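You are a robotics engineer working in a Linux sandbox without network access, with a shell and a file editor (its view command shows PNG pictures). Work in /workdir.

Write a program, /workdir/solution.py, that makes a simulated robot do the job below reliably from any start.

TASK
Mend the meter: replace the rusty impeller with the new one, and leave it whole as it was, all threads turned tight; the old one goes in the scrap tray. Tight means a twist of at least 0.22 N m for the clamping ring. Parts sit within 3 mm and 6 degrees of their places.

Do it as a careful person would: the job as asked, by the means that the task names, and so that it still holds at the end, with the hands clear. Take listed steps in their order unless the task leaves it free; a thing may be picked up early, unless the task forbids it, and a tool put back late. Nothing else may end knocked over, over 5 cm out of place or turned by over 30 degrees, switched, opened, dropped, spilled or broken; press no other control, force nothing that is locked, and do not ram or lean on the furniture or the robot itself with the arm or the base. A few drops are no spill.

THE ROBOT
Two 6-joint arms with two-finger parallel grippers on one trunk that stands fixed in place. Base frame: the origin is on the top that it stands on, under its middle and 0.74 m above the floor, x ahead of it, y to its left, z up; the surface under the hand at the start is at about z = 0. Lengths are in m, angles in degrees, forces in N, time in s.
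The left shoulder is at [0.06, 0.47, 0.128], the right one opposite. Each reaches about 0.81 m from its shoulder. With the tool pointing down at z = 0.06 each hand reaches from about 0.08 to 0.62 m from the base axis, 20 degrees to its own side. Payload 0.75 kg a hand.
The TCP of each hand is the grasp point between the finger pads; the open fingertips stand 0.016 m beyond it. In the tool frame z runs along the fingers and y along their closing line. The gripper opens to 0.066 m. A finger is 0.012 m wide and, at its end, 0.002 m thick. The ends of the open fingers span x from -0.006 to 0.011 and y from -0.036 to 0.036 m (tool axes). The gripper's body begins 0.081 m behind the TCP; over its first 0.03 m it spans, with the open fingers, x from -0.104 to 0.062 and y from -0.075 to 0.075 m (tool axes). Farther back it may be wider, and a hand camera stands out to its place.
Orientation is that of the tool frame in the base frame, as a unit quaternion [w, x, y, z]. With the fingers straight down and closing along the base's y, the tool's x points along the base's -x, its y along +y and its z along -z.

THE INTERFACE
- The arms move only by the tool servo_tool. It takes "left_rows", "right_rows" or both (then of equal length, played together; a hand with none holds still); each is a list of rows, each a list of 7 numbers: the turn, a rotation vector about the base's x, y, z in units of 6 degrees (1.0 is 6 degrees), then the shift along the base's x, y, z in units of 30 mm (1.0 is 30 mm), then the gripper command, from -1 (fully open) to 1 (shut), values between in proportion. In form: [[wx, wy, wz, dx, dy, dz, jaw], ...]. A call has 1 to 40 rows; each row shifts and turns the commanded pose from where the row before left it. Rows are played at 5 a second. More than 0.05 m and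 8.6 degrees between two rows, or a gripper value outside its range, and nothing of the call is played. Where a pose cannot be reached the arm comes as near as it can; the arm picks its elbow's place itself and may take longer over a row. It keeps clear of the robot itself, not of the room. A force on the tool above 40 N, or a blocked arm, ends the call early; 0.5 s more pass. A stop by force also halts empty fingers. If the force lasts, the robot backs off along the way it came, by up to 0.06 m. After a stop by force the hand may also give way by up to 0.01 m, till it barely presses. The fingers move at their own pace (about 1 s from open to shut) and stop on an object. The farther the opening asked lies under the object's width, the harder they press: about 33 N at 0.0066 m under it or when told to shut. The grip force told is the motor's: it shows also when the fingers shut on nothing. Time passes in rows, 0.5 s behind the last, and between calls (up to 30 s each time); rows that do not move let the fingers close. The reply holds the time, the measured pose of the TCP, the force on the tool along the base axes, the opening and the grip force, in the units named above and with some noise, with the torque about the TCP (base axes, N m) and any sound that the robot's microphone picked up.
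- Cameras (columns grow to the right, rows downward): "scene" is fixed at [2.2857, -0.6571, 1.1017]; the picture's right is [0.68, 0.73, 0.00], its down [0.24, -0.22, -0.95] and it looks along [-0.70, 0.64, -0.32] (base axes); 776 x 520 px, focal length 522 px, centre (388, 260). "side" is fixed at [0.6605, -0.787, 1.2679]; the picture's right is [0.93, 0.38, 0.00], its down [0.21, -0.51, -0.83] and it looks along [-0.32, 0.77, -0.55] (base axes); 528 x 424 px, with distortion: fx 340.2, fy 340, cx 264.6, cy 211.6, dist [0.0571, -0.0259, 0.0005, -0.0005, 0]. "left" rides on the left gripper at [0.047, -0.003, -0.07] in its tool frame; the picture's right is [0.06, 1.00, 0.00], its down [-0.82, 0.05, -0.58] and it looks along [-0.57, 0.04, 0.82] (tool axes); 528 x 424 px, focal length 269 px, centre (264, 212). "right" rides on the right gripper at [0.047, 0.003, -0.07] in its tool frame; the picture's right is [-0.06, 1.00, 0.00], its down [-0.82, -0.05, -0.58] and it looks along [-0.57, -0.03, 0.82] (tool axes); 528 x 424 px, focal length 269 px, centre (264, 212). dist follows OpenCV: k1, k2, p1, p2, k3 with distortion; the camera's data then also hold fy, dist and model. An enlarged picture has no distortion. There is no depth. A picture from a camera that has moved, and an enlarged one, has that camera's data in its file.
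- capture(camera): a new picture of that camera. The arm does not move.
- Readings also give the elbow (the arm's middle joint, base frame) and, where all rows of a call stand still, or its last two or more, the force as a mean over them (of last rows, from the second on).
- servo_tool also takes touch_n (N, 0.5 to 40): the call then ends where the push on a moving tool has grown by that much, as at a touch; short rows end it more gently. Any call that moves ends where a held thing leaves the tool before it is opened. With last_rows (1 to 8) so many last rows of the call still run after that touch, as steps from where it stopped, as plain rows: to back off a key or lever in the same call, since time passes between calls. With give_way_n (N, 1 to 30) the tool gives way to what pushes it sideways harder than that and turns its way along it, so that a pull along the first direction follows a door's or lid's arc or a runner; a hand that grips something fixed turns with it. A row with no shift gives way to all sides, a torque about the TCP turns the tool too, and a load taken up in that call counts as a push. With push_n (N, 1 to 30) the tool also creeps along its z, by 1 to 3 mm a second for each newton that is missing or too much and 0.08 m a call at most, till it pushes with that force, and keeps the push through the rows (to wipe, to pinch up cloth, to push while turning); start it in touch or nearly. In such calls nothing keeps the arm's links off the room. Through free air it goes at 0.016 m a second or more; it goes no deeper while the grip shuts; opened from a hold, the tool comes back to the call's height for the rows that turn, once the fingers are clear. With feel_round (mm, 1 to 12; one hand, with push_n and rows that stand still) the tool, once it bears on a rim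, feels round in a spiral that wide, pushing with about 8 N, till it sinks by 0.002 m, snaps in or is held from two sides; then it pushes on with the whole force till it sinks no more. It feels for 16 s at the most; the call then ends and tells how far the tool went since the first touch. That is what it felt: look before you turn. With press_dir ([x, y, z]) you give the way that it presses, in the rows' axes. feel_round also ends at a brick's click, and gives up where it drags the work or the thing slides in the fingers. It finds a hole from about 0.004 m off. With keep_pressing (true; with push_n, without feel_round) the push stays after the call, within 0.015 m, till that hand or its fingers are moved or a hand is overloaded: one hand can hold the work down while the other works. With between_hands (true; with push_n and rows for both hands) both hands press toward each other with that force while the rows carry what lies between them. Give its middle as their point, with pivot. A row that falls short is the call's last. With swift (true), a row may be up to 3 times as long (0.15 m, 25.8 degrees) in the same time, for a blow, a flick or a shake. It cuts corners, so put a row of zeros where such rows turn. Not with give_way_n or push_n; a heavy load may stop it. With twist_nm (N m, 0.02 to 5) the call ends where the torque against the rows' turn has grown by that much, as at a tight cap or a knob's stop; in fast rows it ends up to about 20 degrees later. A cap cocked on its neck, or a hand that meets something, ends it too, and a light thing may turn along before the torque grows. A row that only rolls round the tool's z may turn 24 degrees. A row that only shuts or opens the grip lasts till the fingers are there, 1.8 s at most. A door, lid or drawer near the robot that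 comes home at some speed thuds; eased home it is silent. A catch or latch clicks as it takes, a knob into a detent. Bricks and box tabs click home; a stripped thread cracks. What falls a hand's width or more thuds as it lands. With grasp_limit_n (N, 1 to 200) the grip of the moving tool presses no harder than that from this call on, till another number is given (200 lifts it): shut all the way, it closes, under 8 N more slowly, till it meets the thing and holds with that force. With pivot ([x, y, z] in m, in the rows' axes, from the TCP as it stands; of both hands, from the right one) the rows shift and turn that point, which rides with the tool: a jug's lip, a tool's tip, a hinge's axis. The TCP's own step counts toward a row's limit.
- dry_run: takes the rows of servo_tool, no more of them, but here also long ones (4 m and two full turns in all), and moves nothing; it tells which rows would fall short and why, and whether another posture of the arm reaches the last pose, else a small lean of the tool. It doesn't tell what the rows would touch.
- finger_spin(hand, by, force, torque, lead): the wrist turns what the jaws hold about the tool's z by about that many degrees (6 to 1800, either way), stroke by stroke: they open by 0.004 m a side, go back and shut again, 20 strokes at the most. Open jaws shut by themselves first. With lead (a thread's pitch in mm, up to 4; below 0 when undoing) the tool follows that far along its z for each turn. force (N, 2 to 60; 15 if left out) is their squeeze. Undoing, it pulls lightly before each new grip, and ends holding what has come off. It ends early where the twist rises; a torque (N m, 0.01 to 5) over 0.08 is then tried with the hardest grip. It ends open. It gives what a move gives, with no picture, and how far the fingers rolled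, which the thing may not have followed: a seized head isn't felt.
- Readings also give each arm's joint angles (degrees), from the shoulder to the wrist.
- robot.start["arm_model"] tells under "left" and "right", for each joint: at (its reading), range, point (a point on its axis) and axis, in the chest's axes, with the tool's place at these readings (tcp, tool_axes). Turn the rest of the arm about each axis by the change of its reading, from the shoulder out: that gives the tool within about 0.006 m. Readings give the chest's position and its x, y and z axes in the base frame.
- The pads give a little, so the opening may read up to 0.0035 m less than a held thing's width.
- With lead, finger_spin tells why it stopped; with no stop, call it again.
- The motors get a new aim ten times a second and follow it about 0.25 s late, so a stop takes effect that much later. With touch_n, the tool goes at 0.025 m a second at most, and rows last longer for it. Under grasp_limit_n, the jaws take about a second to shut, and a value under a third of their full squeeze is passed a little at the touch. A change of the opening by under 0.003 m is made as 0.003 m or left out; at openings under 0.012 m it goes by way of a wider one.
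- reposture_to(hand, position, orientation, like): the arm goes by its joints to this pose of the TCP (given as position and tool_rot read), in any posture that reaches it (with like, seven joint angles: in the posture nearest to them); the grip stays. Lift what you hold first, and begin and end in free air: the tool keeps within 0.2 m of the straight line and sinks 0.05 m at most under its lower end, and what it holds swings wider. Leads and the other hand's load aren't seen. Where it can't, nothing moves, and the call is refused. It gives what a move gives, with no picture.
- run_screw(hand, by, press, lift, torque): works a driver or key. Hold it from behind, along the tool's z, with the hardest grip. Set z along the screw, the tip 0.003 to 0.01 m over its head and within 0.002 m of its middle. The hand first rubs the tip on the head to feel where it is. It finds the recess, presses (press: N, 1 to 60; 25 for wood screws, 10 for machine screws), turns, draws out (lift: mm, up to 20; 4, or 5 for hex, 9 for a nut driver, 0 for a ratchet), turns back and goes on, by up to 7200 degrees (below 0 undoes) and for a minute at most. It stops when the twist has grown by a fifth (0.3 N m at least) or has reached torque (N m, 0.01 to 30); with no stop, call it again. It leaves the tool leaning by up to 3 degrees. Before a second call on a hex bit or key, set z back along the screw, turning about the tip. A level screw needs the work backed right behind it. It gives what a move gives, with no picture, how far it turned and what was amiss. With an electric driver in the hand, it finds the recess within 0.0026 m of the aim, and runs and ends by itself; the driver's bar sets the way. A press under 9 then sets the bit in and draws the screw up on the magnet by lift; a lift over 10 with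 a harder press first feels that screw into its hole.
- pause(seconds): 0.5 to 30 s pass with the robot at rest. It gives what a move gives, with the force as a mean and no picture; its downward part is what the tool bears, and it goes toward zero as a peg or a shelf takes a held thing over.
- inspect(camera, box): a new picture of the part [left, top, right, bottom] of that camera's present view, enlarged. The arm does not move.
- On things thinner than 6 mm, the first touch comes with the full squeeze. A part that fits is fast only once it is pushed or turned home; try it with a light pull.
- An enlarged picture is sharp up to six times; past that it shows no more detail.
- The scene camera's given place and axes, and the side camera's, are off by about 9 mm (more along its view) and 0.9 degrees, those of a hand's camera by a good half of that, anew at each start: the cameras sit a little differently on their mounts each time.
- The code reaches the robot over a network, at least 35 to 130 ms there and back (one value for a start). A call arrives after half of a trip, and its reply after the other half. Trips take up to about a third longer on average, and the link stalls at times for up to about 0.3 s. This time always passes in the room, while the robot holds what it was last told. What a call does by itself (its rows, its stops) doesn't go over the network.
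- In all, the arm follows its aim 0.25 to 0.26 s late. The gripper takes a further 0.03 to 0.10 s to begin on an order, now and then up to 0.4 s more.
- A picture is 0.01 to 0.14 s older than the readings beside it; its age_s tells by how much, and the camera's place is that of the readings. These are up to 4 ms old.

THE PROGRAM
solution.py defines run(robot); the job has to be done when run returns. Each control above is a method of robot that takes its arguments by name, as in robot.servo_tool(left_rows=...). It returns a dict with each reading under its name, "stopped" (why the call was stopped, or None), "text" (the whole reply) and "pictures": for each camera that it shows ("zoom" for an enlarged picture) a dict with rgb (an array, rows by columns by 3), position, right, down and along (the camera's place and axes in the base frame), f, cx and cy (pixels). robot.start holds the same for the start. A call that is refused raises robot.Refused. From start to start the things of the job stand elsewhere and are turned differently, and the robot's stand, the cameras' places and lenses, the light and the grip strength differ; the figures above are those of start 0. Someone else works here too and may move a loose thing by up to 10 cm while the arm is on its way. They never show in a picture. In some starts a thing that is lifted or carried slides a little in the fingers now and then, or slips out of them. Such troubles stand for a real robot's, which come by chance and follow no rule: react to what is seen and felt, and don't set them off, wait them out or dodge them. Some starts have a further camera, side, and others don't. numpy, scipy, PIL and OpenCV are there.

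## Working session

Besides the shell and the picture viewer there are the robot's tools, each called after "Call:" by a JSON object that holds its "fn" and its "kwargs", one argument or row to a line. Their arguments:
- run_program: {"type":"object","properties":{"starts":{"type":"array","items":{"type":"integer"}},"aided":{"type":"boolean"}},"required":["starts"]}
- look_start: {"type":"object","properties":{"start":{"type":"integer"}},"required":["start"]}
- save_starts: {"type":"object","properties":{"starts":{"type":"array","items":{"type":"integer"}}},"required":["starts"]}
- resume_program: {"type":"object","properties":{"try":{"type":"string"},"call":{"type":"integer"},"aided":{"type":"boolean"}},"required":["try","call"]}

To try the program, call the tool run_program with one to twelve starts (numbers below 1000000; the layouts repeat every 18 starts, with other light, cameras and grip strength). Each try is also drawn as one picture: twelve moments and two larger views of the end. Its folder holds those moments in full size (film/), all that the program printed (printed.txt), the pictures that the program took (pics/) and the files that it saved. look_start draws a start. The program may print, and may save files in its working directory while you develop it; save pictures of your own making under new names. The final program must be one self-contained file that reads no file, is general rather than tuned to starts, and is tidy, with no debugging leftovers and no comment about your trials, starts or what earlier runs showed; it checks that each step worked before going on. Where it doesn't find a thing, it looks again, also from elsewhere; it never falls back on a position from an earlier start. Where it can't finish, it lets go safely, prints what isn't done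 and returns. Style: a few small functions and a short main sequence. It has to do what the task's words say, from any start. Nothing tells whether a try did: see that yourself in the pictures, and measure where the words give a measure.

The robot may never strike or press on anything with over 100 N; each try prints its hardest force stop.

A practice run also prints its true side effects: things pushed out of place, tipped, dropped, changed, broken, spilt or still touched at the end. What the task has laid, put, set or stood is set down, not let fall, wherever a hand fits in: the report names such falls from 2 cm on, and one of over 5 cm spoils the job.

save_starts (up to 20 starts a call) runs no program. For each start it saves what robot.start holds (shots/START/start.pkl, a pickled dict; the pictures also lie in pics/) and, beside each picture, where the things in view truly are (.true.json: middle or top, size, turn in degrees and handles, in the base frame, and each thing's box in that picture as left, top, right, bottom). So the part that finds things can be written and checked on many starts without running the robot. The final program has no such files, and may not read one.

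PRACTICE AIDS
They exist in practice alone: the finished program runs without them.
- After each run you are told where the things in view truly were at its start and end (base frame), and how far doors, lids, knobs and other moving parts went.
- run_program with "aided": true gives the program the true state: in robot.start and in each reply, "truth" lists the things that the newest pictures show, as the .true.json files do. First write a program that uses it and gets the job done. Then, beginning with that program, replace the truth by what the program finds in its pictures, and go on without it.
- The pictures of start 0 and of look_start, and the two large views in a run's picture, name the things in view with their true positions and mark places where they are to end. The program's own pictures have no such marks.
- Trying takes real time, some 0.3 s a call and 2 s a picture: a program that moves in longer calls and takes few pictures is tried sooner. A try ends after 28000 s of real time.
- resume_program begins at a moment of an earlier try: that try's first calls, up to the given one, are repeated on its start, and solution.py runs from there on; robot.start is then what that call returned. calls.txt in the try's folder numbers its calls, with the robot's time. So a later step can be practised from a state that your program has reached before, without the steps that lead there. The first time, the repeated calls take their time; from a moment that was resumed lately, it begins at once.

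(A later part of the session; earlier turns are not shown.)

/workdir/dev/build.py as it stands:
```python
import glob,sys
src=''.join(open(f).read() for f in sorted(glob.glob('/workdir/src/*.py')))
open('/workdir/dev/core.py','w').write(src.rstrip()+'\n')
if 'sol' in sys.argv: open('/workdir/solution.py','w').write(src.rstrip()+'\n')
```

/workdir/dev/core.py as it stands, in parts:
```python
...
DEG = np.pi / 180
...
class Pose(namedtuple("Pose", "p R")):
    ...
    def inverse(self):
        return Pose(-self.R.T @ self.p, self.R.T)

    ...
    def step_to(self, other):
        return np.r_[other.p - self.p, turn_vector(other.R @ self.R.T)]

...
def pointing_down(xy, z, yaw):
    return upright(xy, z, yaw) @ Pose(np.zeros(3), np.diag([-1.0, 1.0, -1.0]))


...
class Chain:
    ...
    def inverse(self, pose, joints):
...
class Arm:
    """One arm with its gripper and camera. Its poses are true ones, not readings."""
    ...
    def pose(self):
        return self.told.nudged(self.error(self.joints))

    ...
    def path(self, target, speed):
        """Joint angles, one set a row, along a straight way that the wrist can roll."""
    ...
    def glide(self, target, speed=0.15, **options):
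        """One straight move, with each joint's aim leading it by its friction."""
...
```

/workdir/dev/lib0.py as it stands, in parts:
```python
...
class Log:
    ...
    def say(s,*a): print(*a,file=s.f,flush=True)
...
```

```bash
cd /workdir; ls start0/pics shots/0 shots/0/pics runs/014_start0 runs/014_start0/pics | head -80; tail -70 runs/014_start0/log.txt | cut -c1-220
```

```text
runs/014_start0:
calls.txt
film
film.png
log.pkl
log.txt
pics
printed.txt
solution.py

runs/014_start0/pics:
393_right.json
393_right.png
395_right.json
395_right.png
402_right.json
402_right.png
408_right.json
408_right.png
415_right.json
415_right.png
421_right.json
421_right.png
489_right.json
489_right.png

shots/0:
pics
start.pkl

shots/0/pics:
000_left.json
000_left.png
000_left.true.json
000_right.json
000_right.png
000_right.true.json
000_scene.json
000_scene.png
000_scene.true.json
000_side.json
000_side.png
000_side.true.json

start0/pics:
000_left.json
000_left.png
000_right.json
000_right.png
000_scene.json
000_scene.png
000_side.json
000_side.png
shut t 439.8 p [0.2514 0.006  0.1076] yaw 157.2 miss  F [ 0.2  2.6 -2.8] M [ 0.1  -0.07  0.05] w 0.0 24.2  
CKPT nearly 014_start0 376
turn t 442.0 p [0.2512 0.0056 0.1081] yaw 153.8 miss  F [-2.7 -5.4 -4.6] M [ 0.13 -0.05  0.1 ] w 0.0 24.0  
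turn t 442.8 p [0.2522 0.0063 0.1082] yaw 149.7 miss  F [ 2.7  4.8 -1.3] M [-0.04  0.06  0.1 ] w 0.0 24.1  
turn t 443.6 p [0.2519 0.0062 0.1084] yaw 145.7 miss  F [ 1.6  0.6 -3.1] M [ 0.08 -0.05  0.07] w 0.0 23.7  
turn t 444.3 p [0.2519 0.0062 0.1085] yaw 141.6 miss  F [ 1.   3.8 -1.2] M [-0.01  0.02  0.15] w 0.0 24.1  
turn t 445.1 p [0.2518 0.0062 0.1086] yaw 137.8 miss  F [ 1.9  5.5 -0.4] M [-0.12  0.03  0.11] w 0.0 24.3  
turn t 445.9 p [0.251  0.0071 0.1087] yaw 134.1 miss  F [ 3.  10.   0.1] M [-0.14 -0.02  0.12] w 0.0 23.6  
turn t 446.6 p [0.2509 0.0073 0.1085] yaw 129.6 miss  F [ 6.6 14.1  1.4] M [-0.1   0.1   0.16] w 0.0 24.3  
turn t 447.4 p [0.2513 0.0072 0.1083] yaw 125.7 miss  F [ 4.8 13.   0.5] M [-0.06 -0.01  0.15] w 0.0 24.1  
turn t 448.2 p [0.251  0.0066 0.1084] yaw 122.0 miss  F [ 4.5 11.9 -1.1] M [-0.09  0.05  0.1 ] w 0.0 23.8  
turn t 449.0 p [0.2507 0.0067 0.1085] yaw 117.6 miss  F [ 2.4  6.1 -0.7] M [-0.03  0.05  0.13] w 0.0 23.5  
turn t 449.7 p [0.2507 0.0067 0.1086] yaw 113.7 miss  F [ 1.8  3.8 -2.2] M [ 0.1  -0.01  0.09] w 0.0 23.9  
turn t 450.5 p [0.2506 0.0067 0.1087] yaw 109.9 miss  F [ 1.7  6.9 -0.8] M [-0.11  0.03  0.11] w 0.0 23.4  
turn t 451.2 p [0.2506 0.0067 0.1088] yaw 105.9 miss  F [ 2.1  5.4 -0.8] M [-0.06  0.06  0.1 ] w 0.0 24.3  
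turn t 452.0 p [0.2506 0.0068 0.1089] yaw 101.7 miss  F [ 5.4 12.4  0.1] M [-0.1   0.13  0.08] w 0.0 23.6  
turn t 452.7 p [0.2507 0.0071 0.1089] yaw 97.8 miss  F [ 5.  12.9  0.7] M [-0.08  0.1   0.11] w 0.0 24.4  
turn t 453.5 p [0.2508 0.0072 0.1089] yaw 93.8 miss  F [ 4.9 12.7  0.8] M [-0.11  0.1   0.09] w 0.0 23.8  
turn t 454.3 p [0.2501 0.0062 0.1091] yaw 89.8 miss  F [ 3.5  5.3 -0.1] M [-0.13  0.04  0.09] w 0.0 24.3  
turn t 455.0 p [0.2501 0.0064 0.1092] yaw 85.8 miss  F [ 3.1  5.5 -0.4] M [-0.04  0.02  0.14] w 0.0 24.1  
turn t 455.8 p [0.25   0.0064 0.1093] yaw 82.1 miss  F [ 1.7  4.9 -0.6] M [-0.03  0.05  0.11] w 0.0 24.4  
turn t 456.5 p [0.2499 0.0064 0.1094] yaw 77.9 miss  F [ 2.3  6.  -0.6] M [-0.07  0.08  0.1 ] w 0.0 23.6  
turn t 457.3 p [0.2499 0.0064 0.1094] yaw 74.1 miss  F [ 1.3  6.  -0.9] M [-0.08  0.05  0.13] w 0.0 24.0  
turn t 458.0 p [0.2498 0.0065 0.1095] yaw 70.1 miss  F [ 2.9  6.7 -0.5] M [-0.11  0.02  0.12] w 0.0 24.1  
turn t 458.8 p [0.2498 0.0065 0.1096] yaw 65.9 miss  F [ 3.   5.9 -0.4] M [-0.02  0.04  0.09] w 0.0 23.7  
turn t 459.6 p [0.2496 0.0067 0.1096] yaw 61.8 miss  F [3.  9.1 0.5] M [-0.15  0.08  0.11] w 0.0 23.9  
turn t 460.3 p [0.2496 0.0068 0.1097] yaw 58.0 miss  F [ 4.7  8.2 -0.5] M [-0.08  0.1   0.12] w 0.0 24.5  
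turn t 461.1 p [0.2501 0.0075 0.1097] yaw 54.1 miss  F [ 4.3 11.3  0. ] M [-0.11  0.09  0.11] w 0.0 24.2  
turn t 461.8 p [0.2498 0.0077 0.109 ] yaw 50.1 miss  F [ 4.9 12.4  0.7] M [-0.04  0.06  0.09] w 0.0 23.8  
turn t 462.6 p [0.2499 0.0077 0.1087] yaw 46.2 miss  F [ 6.2 14.4  0.6] M [-0.13  0.06  0.1 ] w 0.0 23.9  
turn t 463.3 p [0.2499 0.0077 0.1088] yaw 41.9 miss  F [ 3.1  6.3 -1.7] M [0.09 0.07 0.13] w 0.0 23.6  
turn t 464.1 p [0.2499 0.0077 0.1089] yaw 38.2 miss  F [ 5.2 14.5  0.5] M [-0.1   0.05  0.08] w 0.0 23.9  
turn t 464.8 p [0.25   0.0078 0.1085] yaw 34.2 miss  F [ 6.5 14.3  2.2] M [-0.1   0.11  0.11] w 0.0 23.9  
turn t 465.6 p [0.2496 0.0061 0.1087] yaw 30.1 miss  F [-2.2 -6.5 -3.6] M [ 0.07 -0.11  0.15] w 0.0 23.9  
turn t 466.3 p [0.25   0.0065 0.109 ] yaw 26.1 miss  F [-1.8 -1.2 -3.1] M [ 0.07 -0.05  0.14] w 0.0 23.9  
turn t 467.1 p [0.25   0.0064 0.1092] yaw 22.2 miss  F [ 0.1 -1.2 -2.8] M [ 0.15 -0.03  0.08] w 0.0 24.0  
turn t 467.9 p [0.25   0.0065 0.1093] yaw 18.0 miss  F [ 3.3  5.7 -0.2] M [-0.06 -0.01  0.12] w 0.0 24.5  
turn t 468.6 p [0.2506 0.0074 0.109 ] yaw 13.9 miss  F [ 4.9 12.4  0.8] M [-0.12  0.07  0.07] w 0.0 24.0  
turn t 469.4 p [0.2508 0.008  0.109 ] yaw 9.9 miss  F [ 5.  12.1  0.8] M [-0.08  0.09  0.11] w 0.0 23.9  
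turn t 470.1 p [0.251  0.0086 0.1092] yaw 5.9 miss  F [ 5.4 12.4  0.4] M [-0.09  0.11  0.11] w 0.0 23.5  
turn t 470.9 p [0.2502 0.0074 0.1091] yaw 1.8 miss  F [ 2.4  6.1 -0.2] M [-0.1   0.11  0.07] w 0.0 23.5  
turn t 471.6 p [0.2504 0.0075 0.1092] yaw -2.0 miss  F [3.4 9.1 0.5] M [-0.09  0.11  0.09] w 0.0 24.0  
turn t 472.4 p [0.2504 0.0075 0.1093] yaw -6.0 miss  F [3.4 7.9 0.3] M [-0.13  0.05  0.12] w 0.0 23.3  
turn t 473.1 p [0.251  0.0079 0.1094] yaw -10.1 miss  F [3.7 8.3 0.5] M [-0.13  0.05  0.11] w 0.0 24.2  
turn t 473.9 p [0.2514 0.0085 0.1091] yaw -14.1 miss  F [ 5.  14.7  1.3] M [-0.11  0.11  0.13] w 0.0 24.5  
turn t 474.6 p [0.2508 0.0075 0.1091] yaw -17.9 miss  F [ 0.4  1.3 -1.1] M [ 0.06 -0.11  0.11] w 0.0 23.0  
turn t 475.4 p [0.2509 0.0075 0.1092] yaw -22.1 miss  F [ 2.3  5.4 -0.7] M [-0.1   0.07  0.08] w 0.0 24.3  
turn t 476.2 p [0.2514 0.0078 0.1093] yaw -26.2 miss  F [3.2 8.5 0.4] M [-0.12  0.07  0.11] w 0.0 24.3  
turn t 476.9 p [0.2514 0.0073 0.1093] yaw -30.2 miss  F [ 0.7  0.6 -2.4] M [ 0.07 -0.09  0.14] w 0.0 23.8  
turn t 477.7 p [0.2514 0.0074 0.1094] yaw -34.5 miss  F [ 1.8  3.1 -1.1] M [0.06 0.06 0.09] w 0.0 24.1  
turn t 478.4 p [0.2521 0.0077 0.1096] yaw -38.4 miss  F [ 2.4  5.8 -0.2] M [-0.12  0.04  0.1 ] w 0.0 23.6  
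turn t 479.2 p [0.2518 0.007  0.1099] yaw -42.3 miss  F [ 0.5  1.2 -3. ] M [ 0.07 -0.06  0.13] w 0.0 23.7  
turn t 480.0 p [0.2518 0.0069 0.11  ] yaw -46.5 miss  F [ 0.8  2.9 -1.2] M [0.05 0.   0.07] w 0.0 24.0  
turn t 480.8 p [0.2518 0.0069 0.1101] yaw -50.2 miss  F [ 1.6  2.  -1.3] M [0.01 0.01 0.12] w 0.0 23.9  
turn t 481.5 p [0.252  0.0072 0.1102] yaw -54.3 miss  F [ 2.2  4.3 -0.1] M [-0.07  0.08  0.12] w 0.0 23.7  
turn t 482.3 p [0.2524 0.0077 0.1101] yaw -58.4 miss  F [ 4.9 11.1  0.8] M [-0.08  0.09  0.12] w 0.0 24.0  
turn t 483.1 p [0.2522 0.0065 0.1101] yaw -62.3 miss  F [-0.3 -2.1 -1.9] M [ 0.11 -0.05  0.13] w 0.0 23.6  
turn t 483.8 p [0.2522 0.0067 0.1102] yaw -66.3 miss  F [ 1.7  3.5 -0.3] M [-0.1   0.1   0.12] w 0.0 24.2  
turn t 484.6 p [0.2527 0.0067 0.1103] yaw -70.5 miss  F [ 1.5  0.7 -0.6] M [-0.06  0.01  0.13] w 0.0 23.6  
turn t 485.3 p [0.2527 0.0068 0.1104] yaw -74.4 miss  F [ 0.9  2.  -1.4] M [-0.08  0.05  0.16] w 0.0 23.6  
turn t 486.1 p [0.2522 0.006  0.1105] yaw -78.2 miss  F [-0.6 -2.5 -2.6] M [ 0.1  -0.08  0.14] w 0.0 23.3  
turn t 486.8 p [0.2523 0.0062 0.1106] yaw -82.4 miss  F [ 1.  -1.4 -0.7] M [-0.09  0.09  0.09] w 0.0 23.6  
  look  98 5 [ 0.09  0.09 -0.07  0.03  0.02 -0.11] sd [0.19 0.17 0.05 0.05 0.04 0.01]
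      new impeller [0.245, 0.001, 0.053] [0.035, 0.036, 0.05] 99.0 0 [0.028, 0.078]
      sealing plate [0.245, 0.0, 0.07] [0.043, 0.043, 0.028] -65.0 2 [0.055, 0.085]
      meter register [0.22, -0.201, 0.013] [0.048, 0.048, 0.026] 90.0 0 [0.0, 0.026]
      clamping ring [0.245, 0.0, 0.068] [0.058, 0.058, 0.016] 82.0 0 [0.06, 0.076]
      meter hood [0.342, -0.16, 0.027] [0.065, 0.065, 0.054] 90.0 0 [0.0, 0.054]
      rusty impeller [0.251, -0.289, 0.025] [0.035, 0.036, 0.05] 91.0 0 [0.0, 0.05]
CKPT tight 014_start0 438
```

View /workdir/start0/pics/000_side.png

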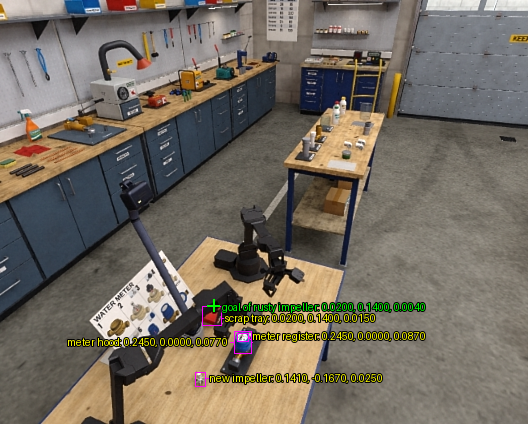

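View /workdir/start0/pics/000_right.png

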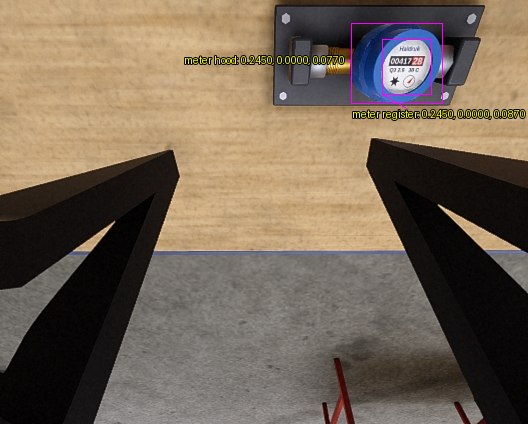

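```bash
cd /workdir; for r in 007 008 009 010 011 012 013 014; do echo $r $(ls runs/${r}_start0/pics/*.png | xargs -n1 basename | sed 's/_right.png//' | tr '\n' ' '); done; cat dev/mont.py; python3 dev/mont.py my/m007.png 4 0.7 $(ls runs/007_start0/pics/*.png | head -16)
```

```text
007 000_left.png 000 000_scene.png 000_side.png 003 006 008 010 013 032 037 039 047 051 059 062 065 066_zoom.png 068 072 073 078
008 080 083 086 094 102 110 118 126 133 141 148 156 163 170 178
009 000_left.png 000 000_scene.png 000_side.png
010 186 192 201 205
011 211 216 220 224 225_zoom.png 227 228_zoom.png 230 235 238 244 247 253 257 260 261_zoom.png 263 265 266_zoom.png
012 273 276 278 284 287 292 297 301 302_zoom.png 304 305_zoom.png 309 310_zoom.png 314 318 321 325 336 341
013 348 358 365 370 373 377 380 384 391 394 403 411 420
014 393 395 402 408 415 421 489
import sys,glob,cv2,numpy as np,os
def montage(ims,out,cols=4,scale=1.0,labels=None):
    r=[]
    H=max(i.shape[0] for i in ims);W=max(i.shape[1] for i in ims)
    for k,im in enumerate(ims):
        c=np.zeros((H,W,3),np.uint8); c[:im.shape[0],:im.shape[1]]=im
        c=cv2.resize(c,None,fx=scale,fy=scale,interpolation=cv2.INTER_AREA if scale<=1 else cv2.INTER_CUBIC)
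        if labels: cv2.putText(c,str(labels[k]),(5,c.shape[0]-8),0,0.5,(0,255,255),1)
        r.append(c)
    while len(r)%cols: r.append(r[0]*0)
    cv2.imwrite(out,np.vstack([np.hstack(r[i:i+cols]) for i in range(0,len(r),cols)]))
if __name__=='__main__':
    out,cols,scale=sys.argv[1],int(sys.argv[2]),float(sys.argv[3]); fs=sys.argv[4:]
    montage([cv2.imread(f) for f in fs],out,cols,scale,[os.path.basename(f)[:-4] for f in fs])
```

View /workdir/my/m007.png

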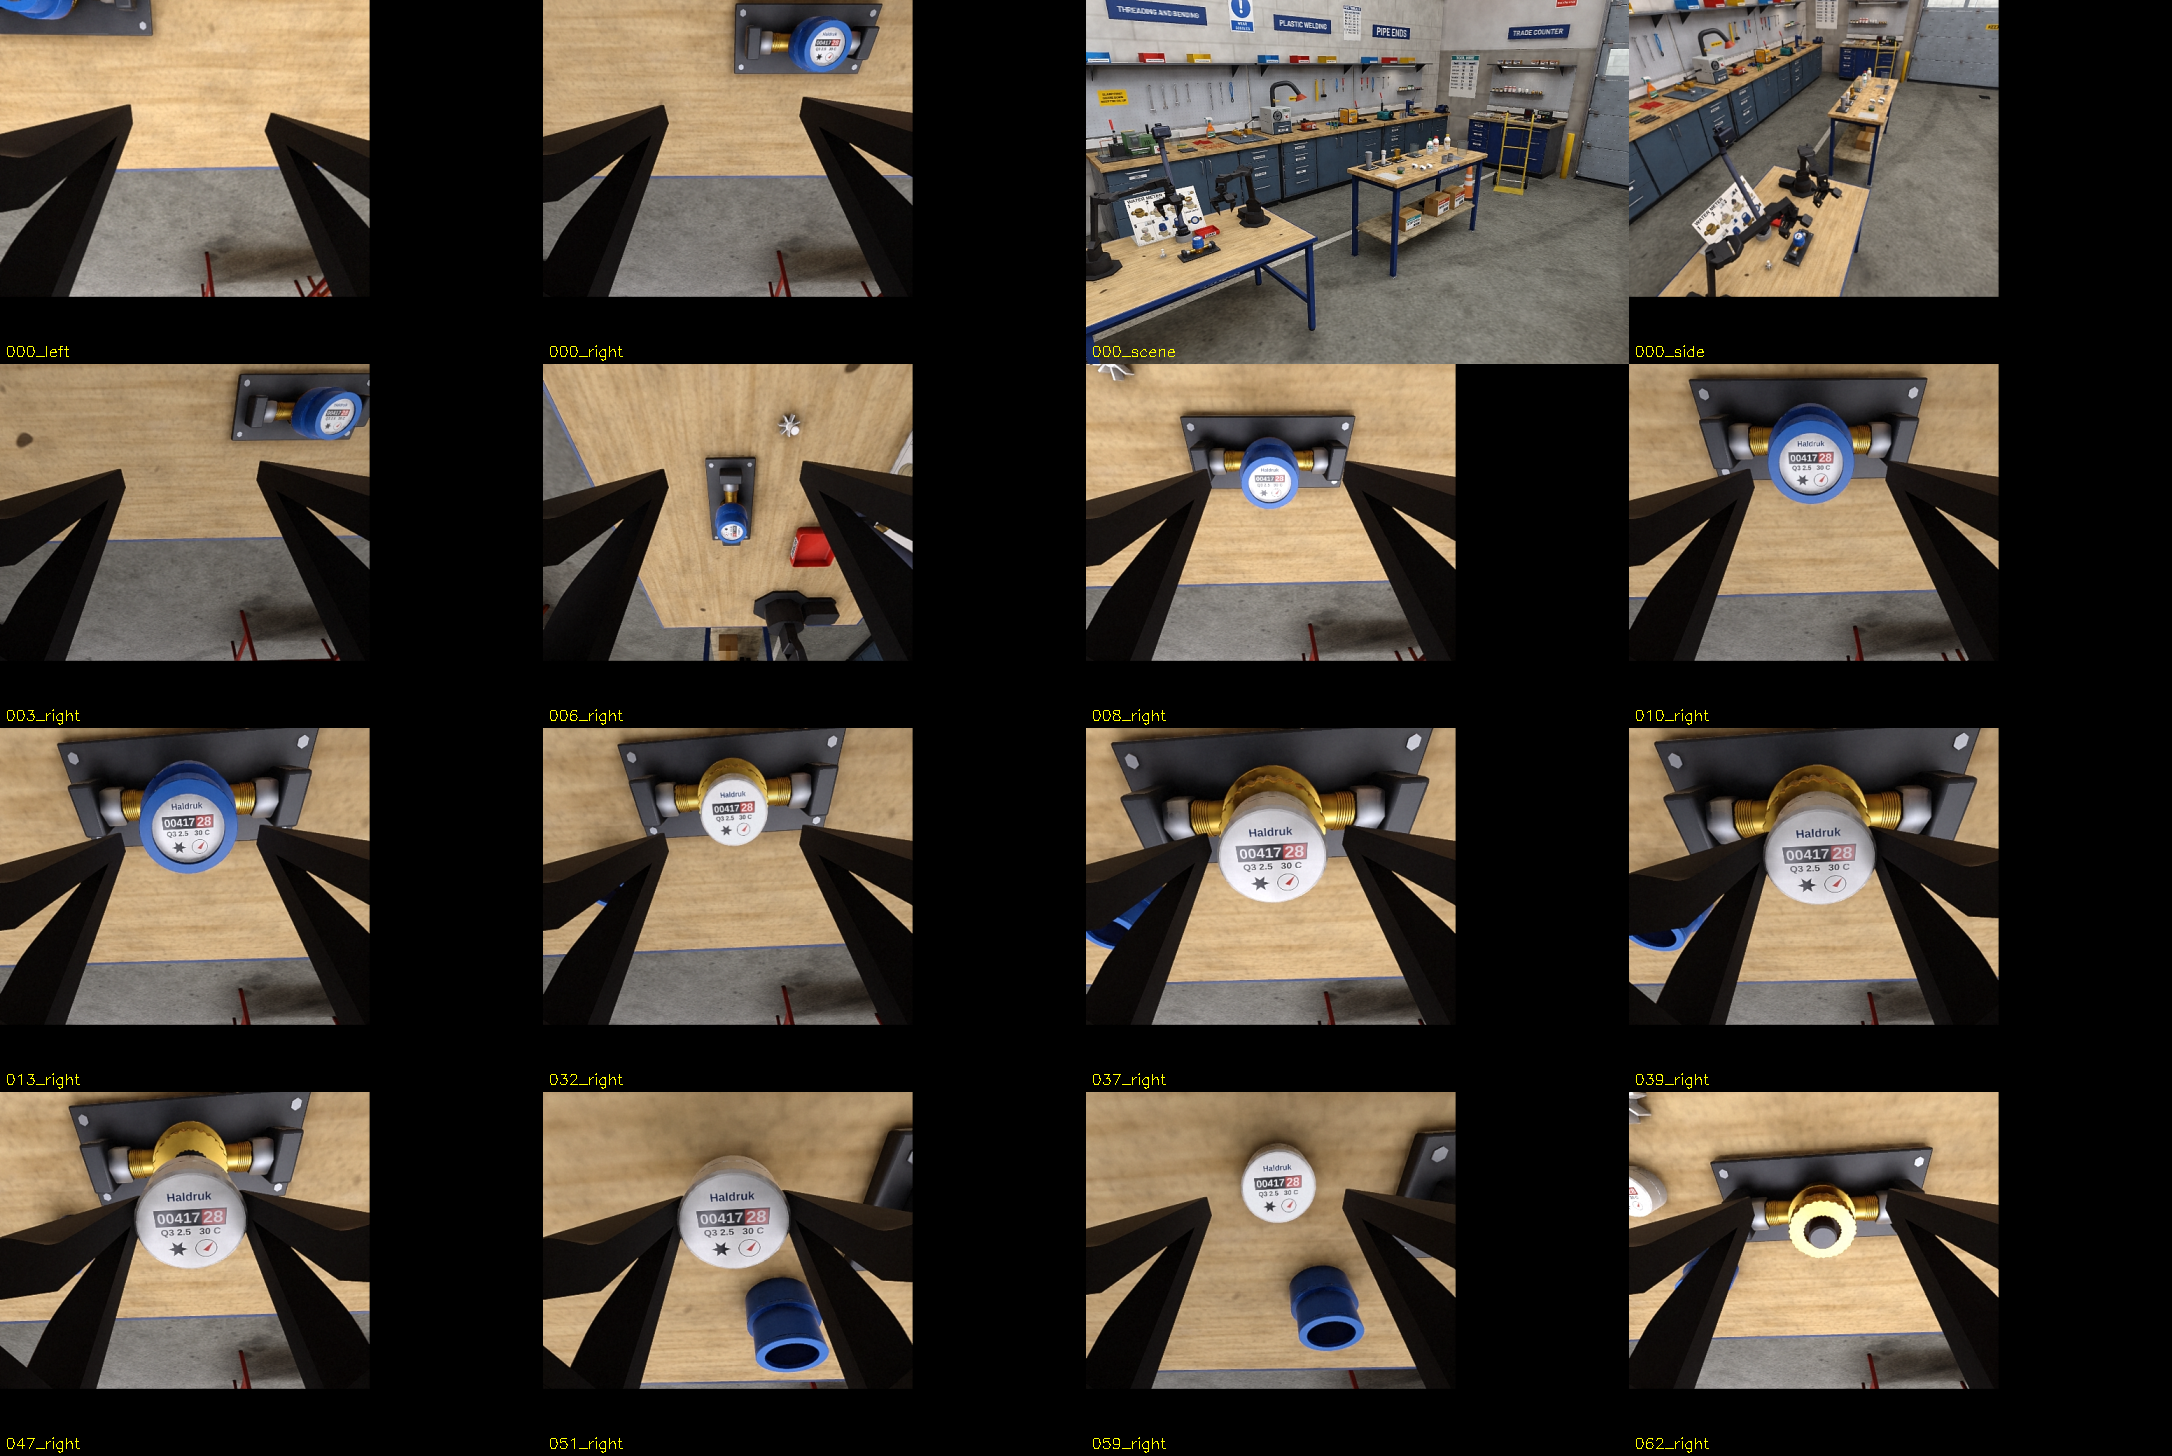

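```bash
cd /workdir; python3 dev/mont.py my/m011.png 5 0.6 $(ls runs/010_start0/pics/*right.png runs/011_start0/pics/*right.png runs/012_start0/pics/*right.png | head -30)
```

```text
(no output)
```

View /workdir/my/m011.png

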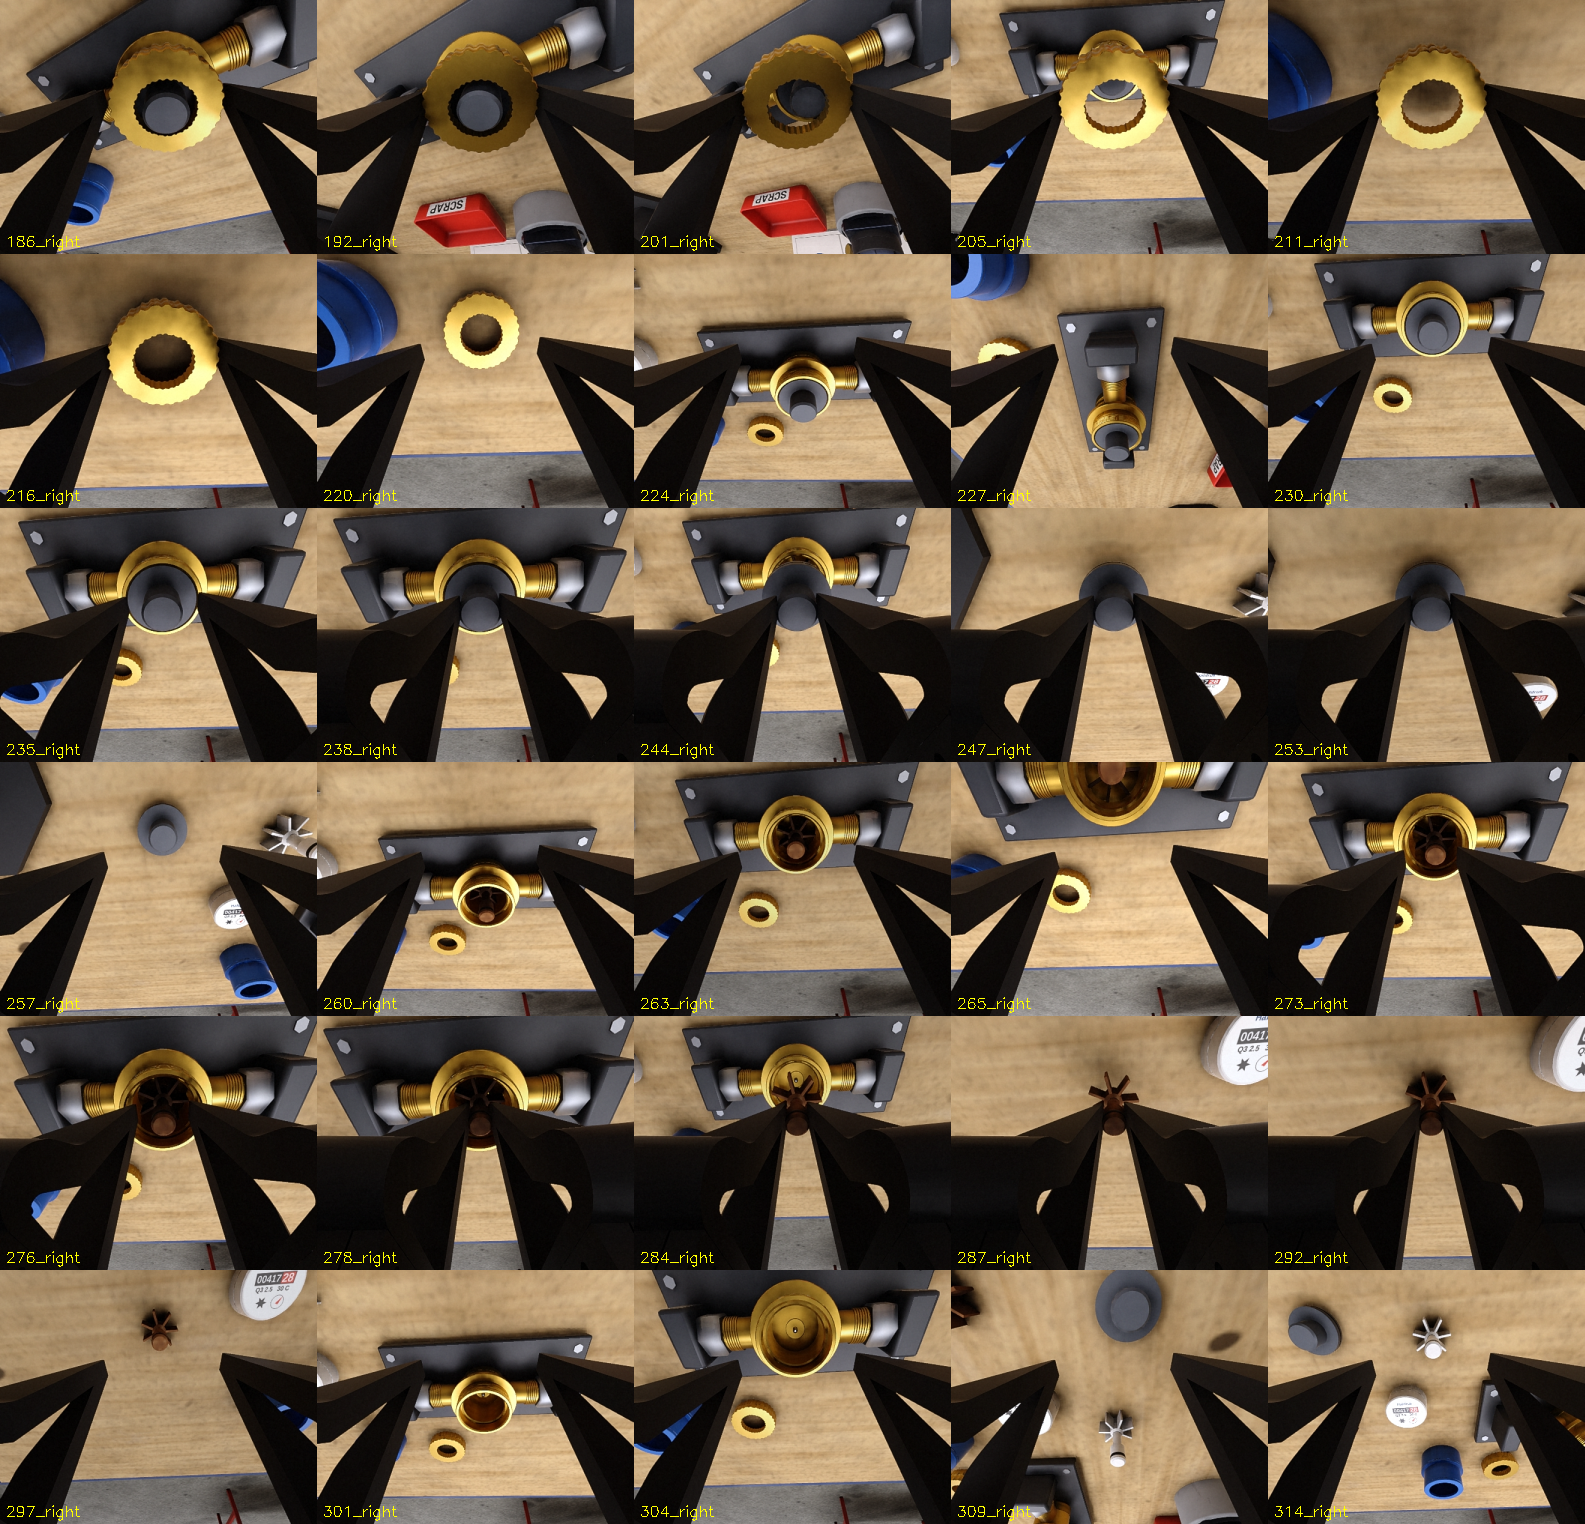

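```bash
cd /workdir; cat > solution.py <<'EOF'
import sys; sys.path.insert(0,'/workdir/dev')
from exp import *
@main
def run(robot):
    rng=np.random.default_rng(1); D=[]
    arms=[Arm(robot,'left'),Arm(robot,'right')]
    arms[0].glide(pointing_down((.3,.45),.32,0))
    for a in arms[::-1]:
        s=1 if a.name=='left' else -1
        def go(t,speed=.15):
            q0=a.joints; l0=a.aim-a.joints; a.glide(t,speed)
            D.append((a.name,q0,a.joints,l0,a.aim-a.joints,a.chain.inverse(a.command,a.joints)-a.joints,a.pose.step_to(t),t.p,a.force,a.moment))
            robot.say(a.name[0],t.p,'dq',np.round((a.joints-q0)[:3]/DEG,2),'lag',np.round(D[-1][4][:3]/DEG,2),'cmdlag',np.round(D[-1][5][:5]/DEG,2),'miss',np.round(D[-1][6]*U,1))
        for xy in ((.245,0),(.2,.25*s),(.3,.12*s),(.25,-.06*s)):
            yaw=rng.uniform(-.5,.5)
            for z in (.23,.2,.18,.17,.165,.165): go(pointing_down(xy,z,yaw),.1)
            go(pointing_down(np.add(xy,(.002,0)),.165,yaw))
            go(pointing_down(np.add(xy,(.002,.002)),.165,yaw))
            go(pointing_down(xy,.165,yaw))
            go(pointing_down(xy,.175,yaw))
            go(pointing_down(xy,.22,yaw))
        a.glide(pointing_down((.3,.45*s),.32,0))
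    pickle.dump(D,open('D.pkl','wb'))
EOF
python3 dev/build.py
```

```text
(no output)
```

Call:
{"fn": "run_program", "kwargs": {
  "starts": [0,1,4],
  "aided": true
}}

```text
start 0: the program crashed; ended at 35 s after 34 calls; force stops 0; side effects: none; picture: runs/015_start0/film.png
truly, at the start (base frame, m): new impeller middle [0.141, -0.167, 0.025], turned 99.0 degrees; meter register middle [0.245, 0.0, 0.087], turned 90.0 degrees; meter hood middle [0.245, 0.0, 0.077], turned 90.0 degrees; scrap top [0.02, 0.14, 0.004], turned 90.0 degrees; scrap tray middle [0.02, 0.14, 0.015], turned 90.0 degrees
truly, at the end (base frame, m): new impeller middle [0.141, -0.167, 0.025], turned 99.0 degrees; meter register middle [0.245, 0.0, 0.087], turned 90.0 degrees; meter hood middle [0.245, 0.0, 0.077], turned 90.0 degrees; scrap top [0.02, 0.14, 0.004], turned 90.0 degrees; scrap tray middle [0.02, 0.14, 0.015], turned 90.0 degrees
Traceback (most recent call last):
  File "/workdir/dev/exp.py", line 35, in run
    try: go(robot)
         ~~^^^^^^^
  File "solution.py", line 16, in run
    for z in (.23,.2,.18,.17,.165,.165): go(pointing_down(xy,z,yaw),.1)
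                                         ~~^^^^^^^^^^^^^^^^^^^^^^^^^^^^
  File "solution.py", line 11, in go
    q0=a.joints; l0=a.aim-a.joints; a.glide(t,speed)
                                    ~~~~~~~^^^^^^^^^
  File "/workdir/dev/core.py", line 490, in glide
    path = self.path(target, speed)
  File "/workdir/dev/core.py", line 462, in path
    path.append(self.joints_for(pose, path[-1]))
                ~~~~~~~~~~~~~~~^^^^^^^^^^^^^^^^
  File "/workdir/dev/core.py", line 448, in joints_for
    joints = self.chain.inverse(pose.nudged(-self.error(joints)), joints)
  File "/workdir/dev/core.py", line 389, in inverse
    raise Trouble("a place lies out of the arm's reach")
core.Trouble: a place lies out of the arm's reach

start 1: the program crashed; ended at 34 s after 34 calls; force stops 0; side effects: none; picture: runs/015_start1/film.png
truly, at the start (base frame, m): new impeller middle [0.129, -0.061, 0.025], turned -60.0 degrees; meter register middle [0.245, 0.0, 0.087], turned 90.0 degrees; meter hood middle [0.245, 0.0, 0.077], turned 90.0 degrees; scrap top [0.02, 0.14, 0.004], turned 90.0 degrees; scrap tray middle [0.02, 0.14, 0.015], turned 90.0 degrees
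truly, at the end (base frame, m): new impeller middle [0.129, -0.061, 0.025], turned -60.0 degrees; meter register middle [0.245, 0.0, 0.087], turned 90.0 degrees; meter hood middle [0.245, 0.0, 0.077], turned 90.0 degrees; scrap top [0.02, 0.14, 0.004], turned 90.0 degrees; scrap tray middle [0.02, 0.14, 0.015], turned 90.0 degrees
Traceback (most recent call last):
  File "/workdir/dev/exp.py", line 35, in run
    try: go(robot)
         ~~^^^^^^^
  File "solution.py", line 16, in run
    for z in (.23,.2,.18,.17,.165,.165): go(pointing_down(xy,z,yaw),.1)
                                         ~~^^^^^^^^^^^^^^^^^^^^^^^^^^^^
  File "solution.py", line 11, in go
    q0=a.joints; l0=a.aim-a.joints; a.glide(t,speed)
                                    ~~~~~~~^^^^^^^^^
  File "/workdir/dev/core.py", line 490, in glide
    path = self.path(target, speed)
  File "/workdir/dev/core.py", line 462, in path
    path.append(self.joints_for(pose, path[-1]))
                ~~~~~~~~~~~~~~~^^^^^^^^^^^^^^^^
  File "/workdir/dev/core.py", line 448, in joints_for
    joints = self.chain.inverse(pose.nudged(-self.error(joints)), joints)
  File "/workdir/dev/core.py", line 389, in inverse
    raise Trouble("a place lies out of the arm's reach")
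core.Trouble: a place lies out of the arm's reach

start 4: the program crashed; ended at 38 s after 34 calls; force stops 0; side effects: none; picture: runs/015_start4/film.png
truly, at the start (base frame, m): new impeller middle [0.123, -0.055, 0.025], turned 176.0 degrees; meter register middle [0.245, 0.0, 0.087], turned 90.0 degrees; meter hood middle [0.245, 0.0, 0.077], turned 90.0 degrees; scrap top [0.02, 0.14, 0.004], turned 90.0 degrees; scrap tray middle [0.02, 0.14, 0.015], turned 90.0 degrees
truly, at the end (base frame, m): new impeller middle [0.123, -0.055, 0.025], turned 176.0 degrees; meter register middle [0.245, 0.0, 0.087], turned 90.0 degrees; meter hood middle [0.245, 0.0, 0.077], turned 90.0 degrees; scrap top [0.02, 0.14, 0.004], turned 90.0 degrees; scrap tray middle [0.02, 0.14, 0.015], turned 90.0 degrees
Traceback (most recent call last):
  File "/workdir/dev/exp.py", line 35, in run
    try: go(robot)
         ~~^^^^^^^
  File "solution.py", line 16, in run
    for z in (.23,.2,.18,.17,.165,.165): go(pointing_down(xy,z,yaw),.1)
                                         ~~^^^^^^^^^^^^^^^^^^^^^^^^^^^^
  File "solution.py", line 11, in go
    q0=a.joints; l0=a.aim-a.joints; a.glide(t,speed)
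                                    ~~~~~~~^^^^^^^^^
  File "/workdir/dev/core.py", line 490, in glide
    path = self.path(target, speed)
  File "/workdir/dev/core.py", line 462, in path
    path.append(self.joints_for(pose, path[-1]))
                ~~~~~~~~~~~~~~~^^^^^^^^^^^^^^^^
  File "/workdir/dev/core.py", line 448, in joints_for
    joints = self.chain.inverse(pose.nudged(-self.error(joints)), joints)
  File "/workdir/dev/core.py", line 389, in inverse
    raise Trouble("a place lies out of the arm's reach")
core.Trouble: a place lies out of the arm's reach
```

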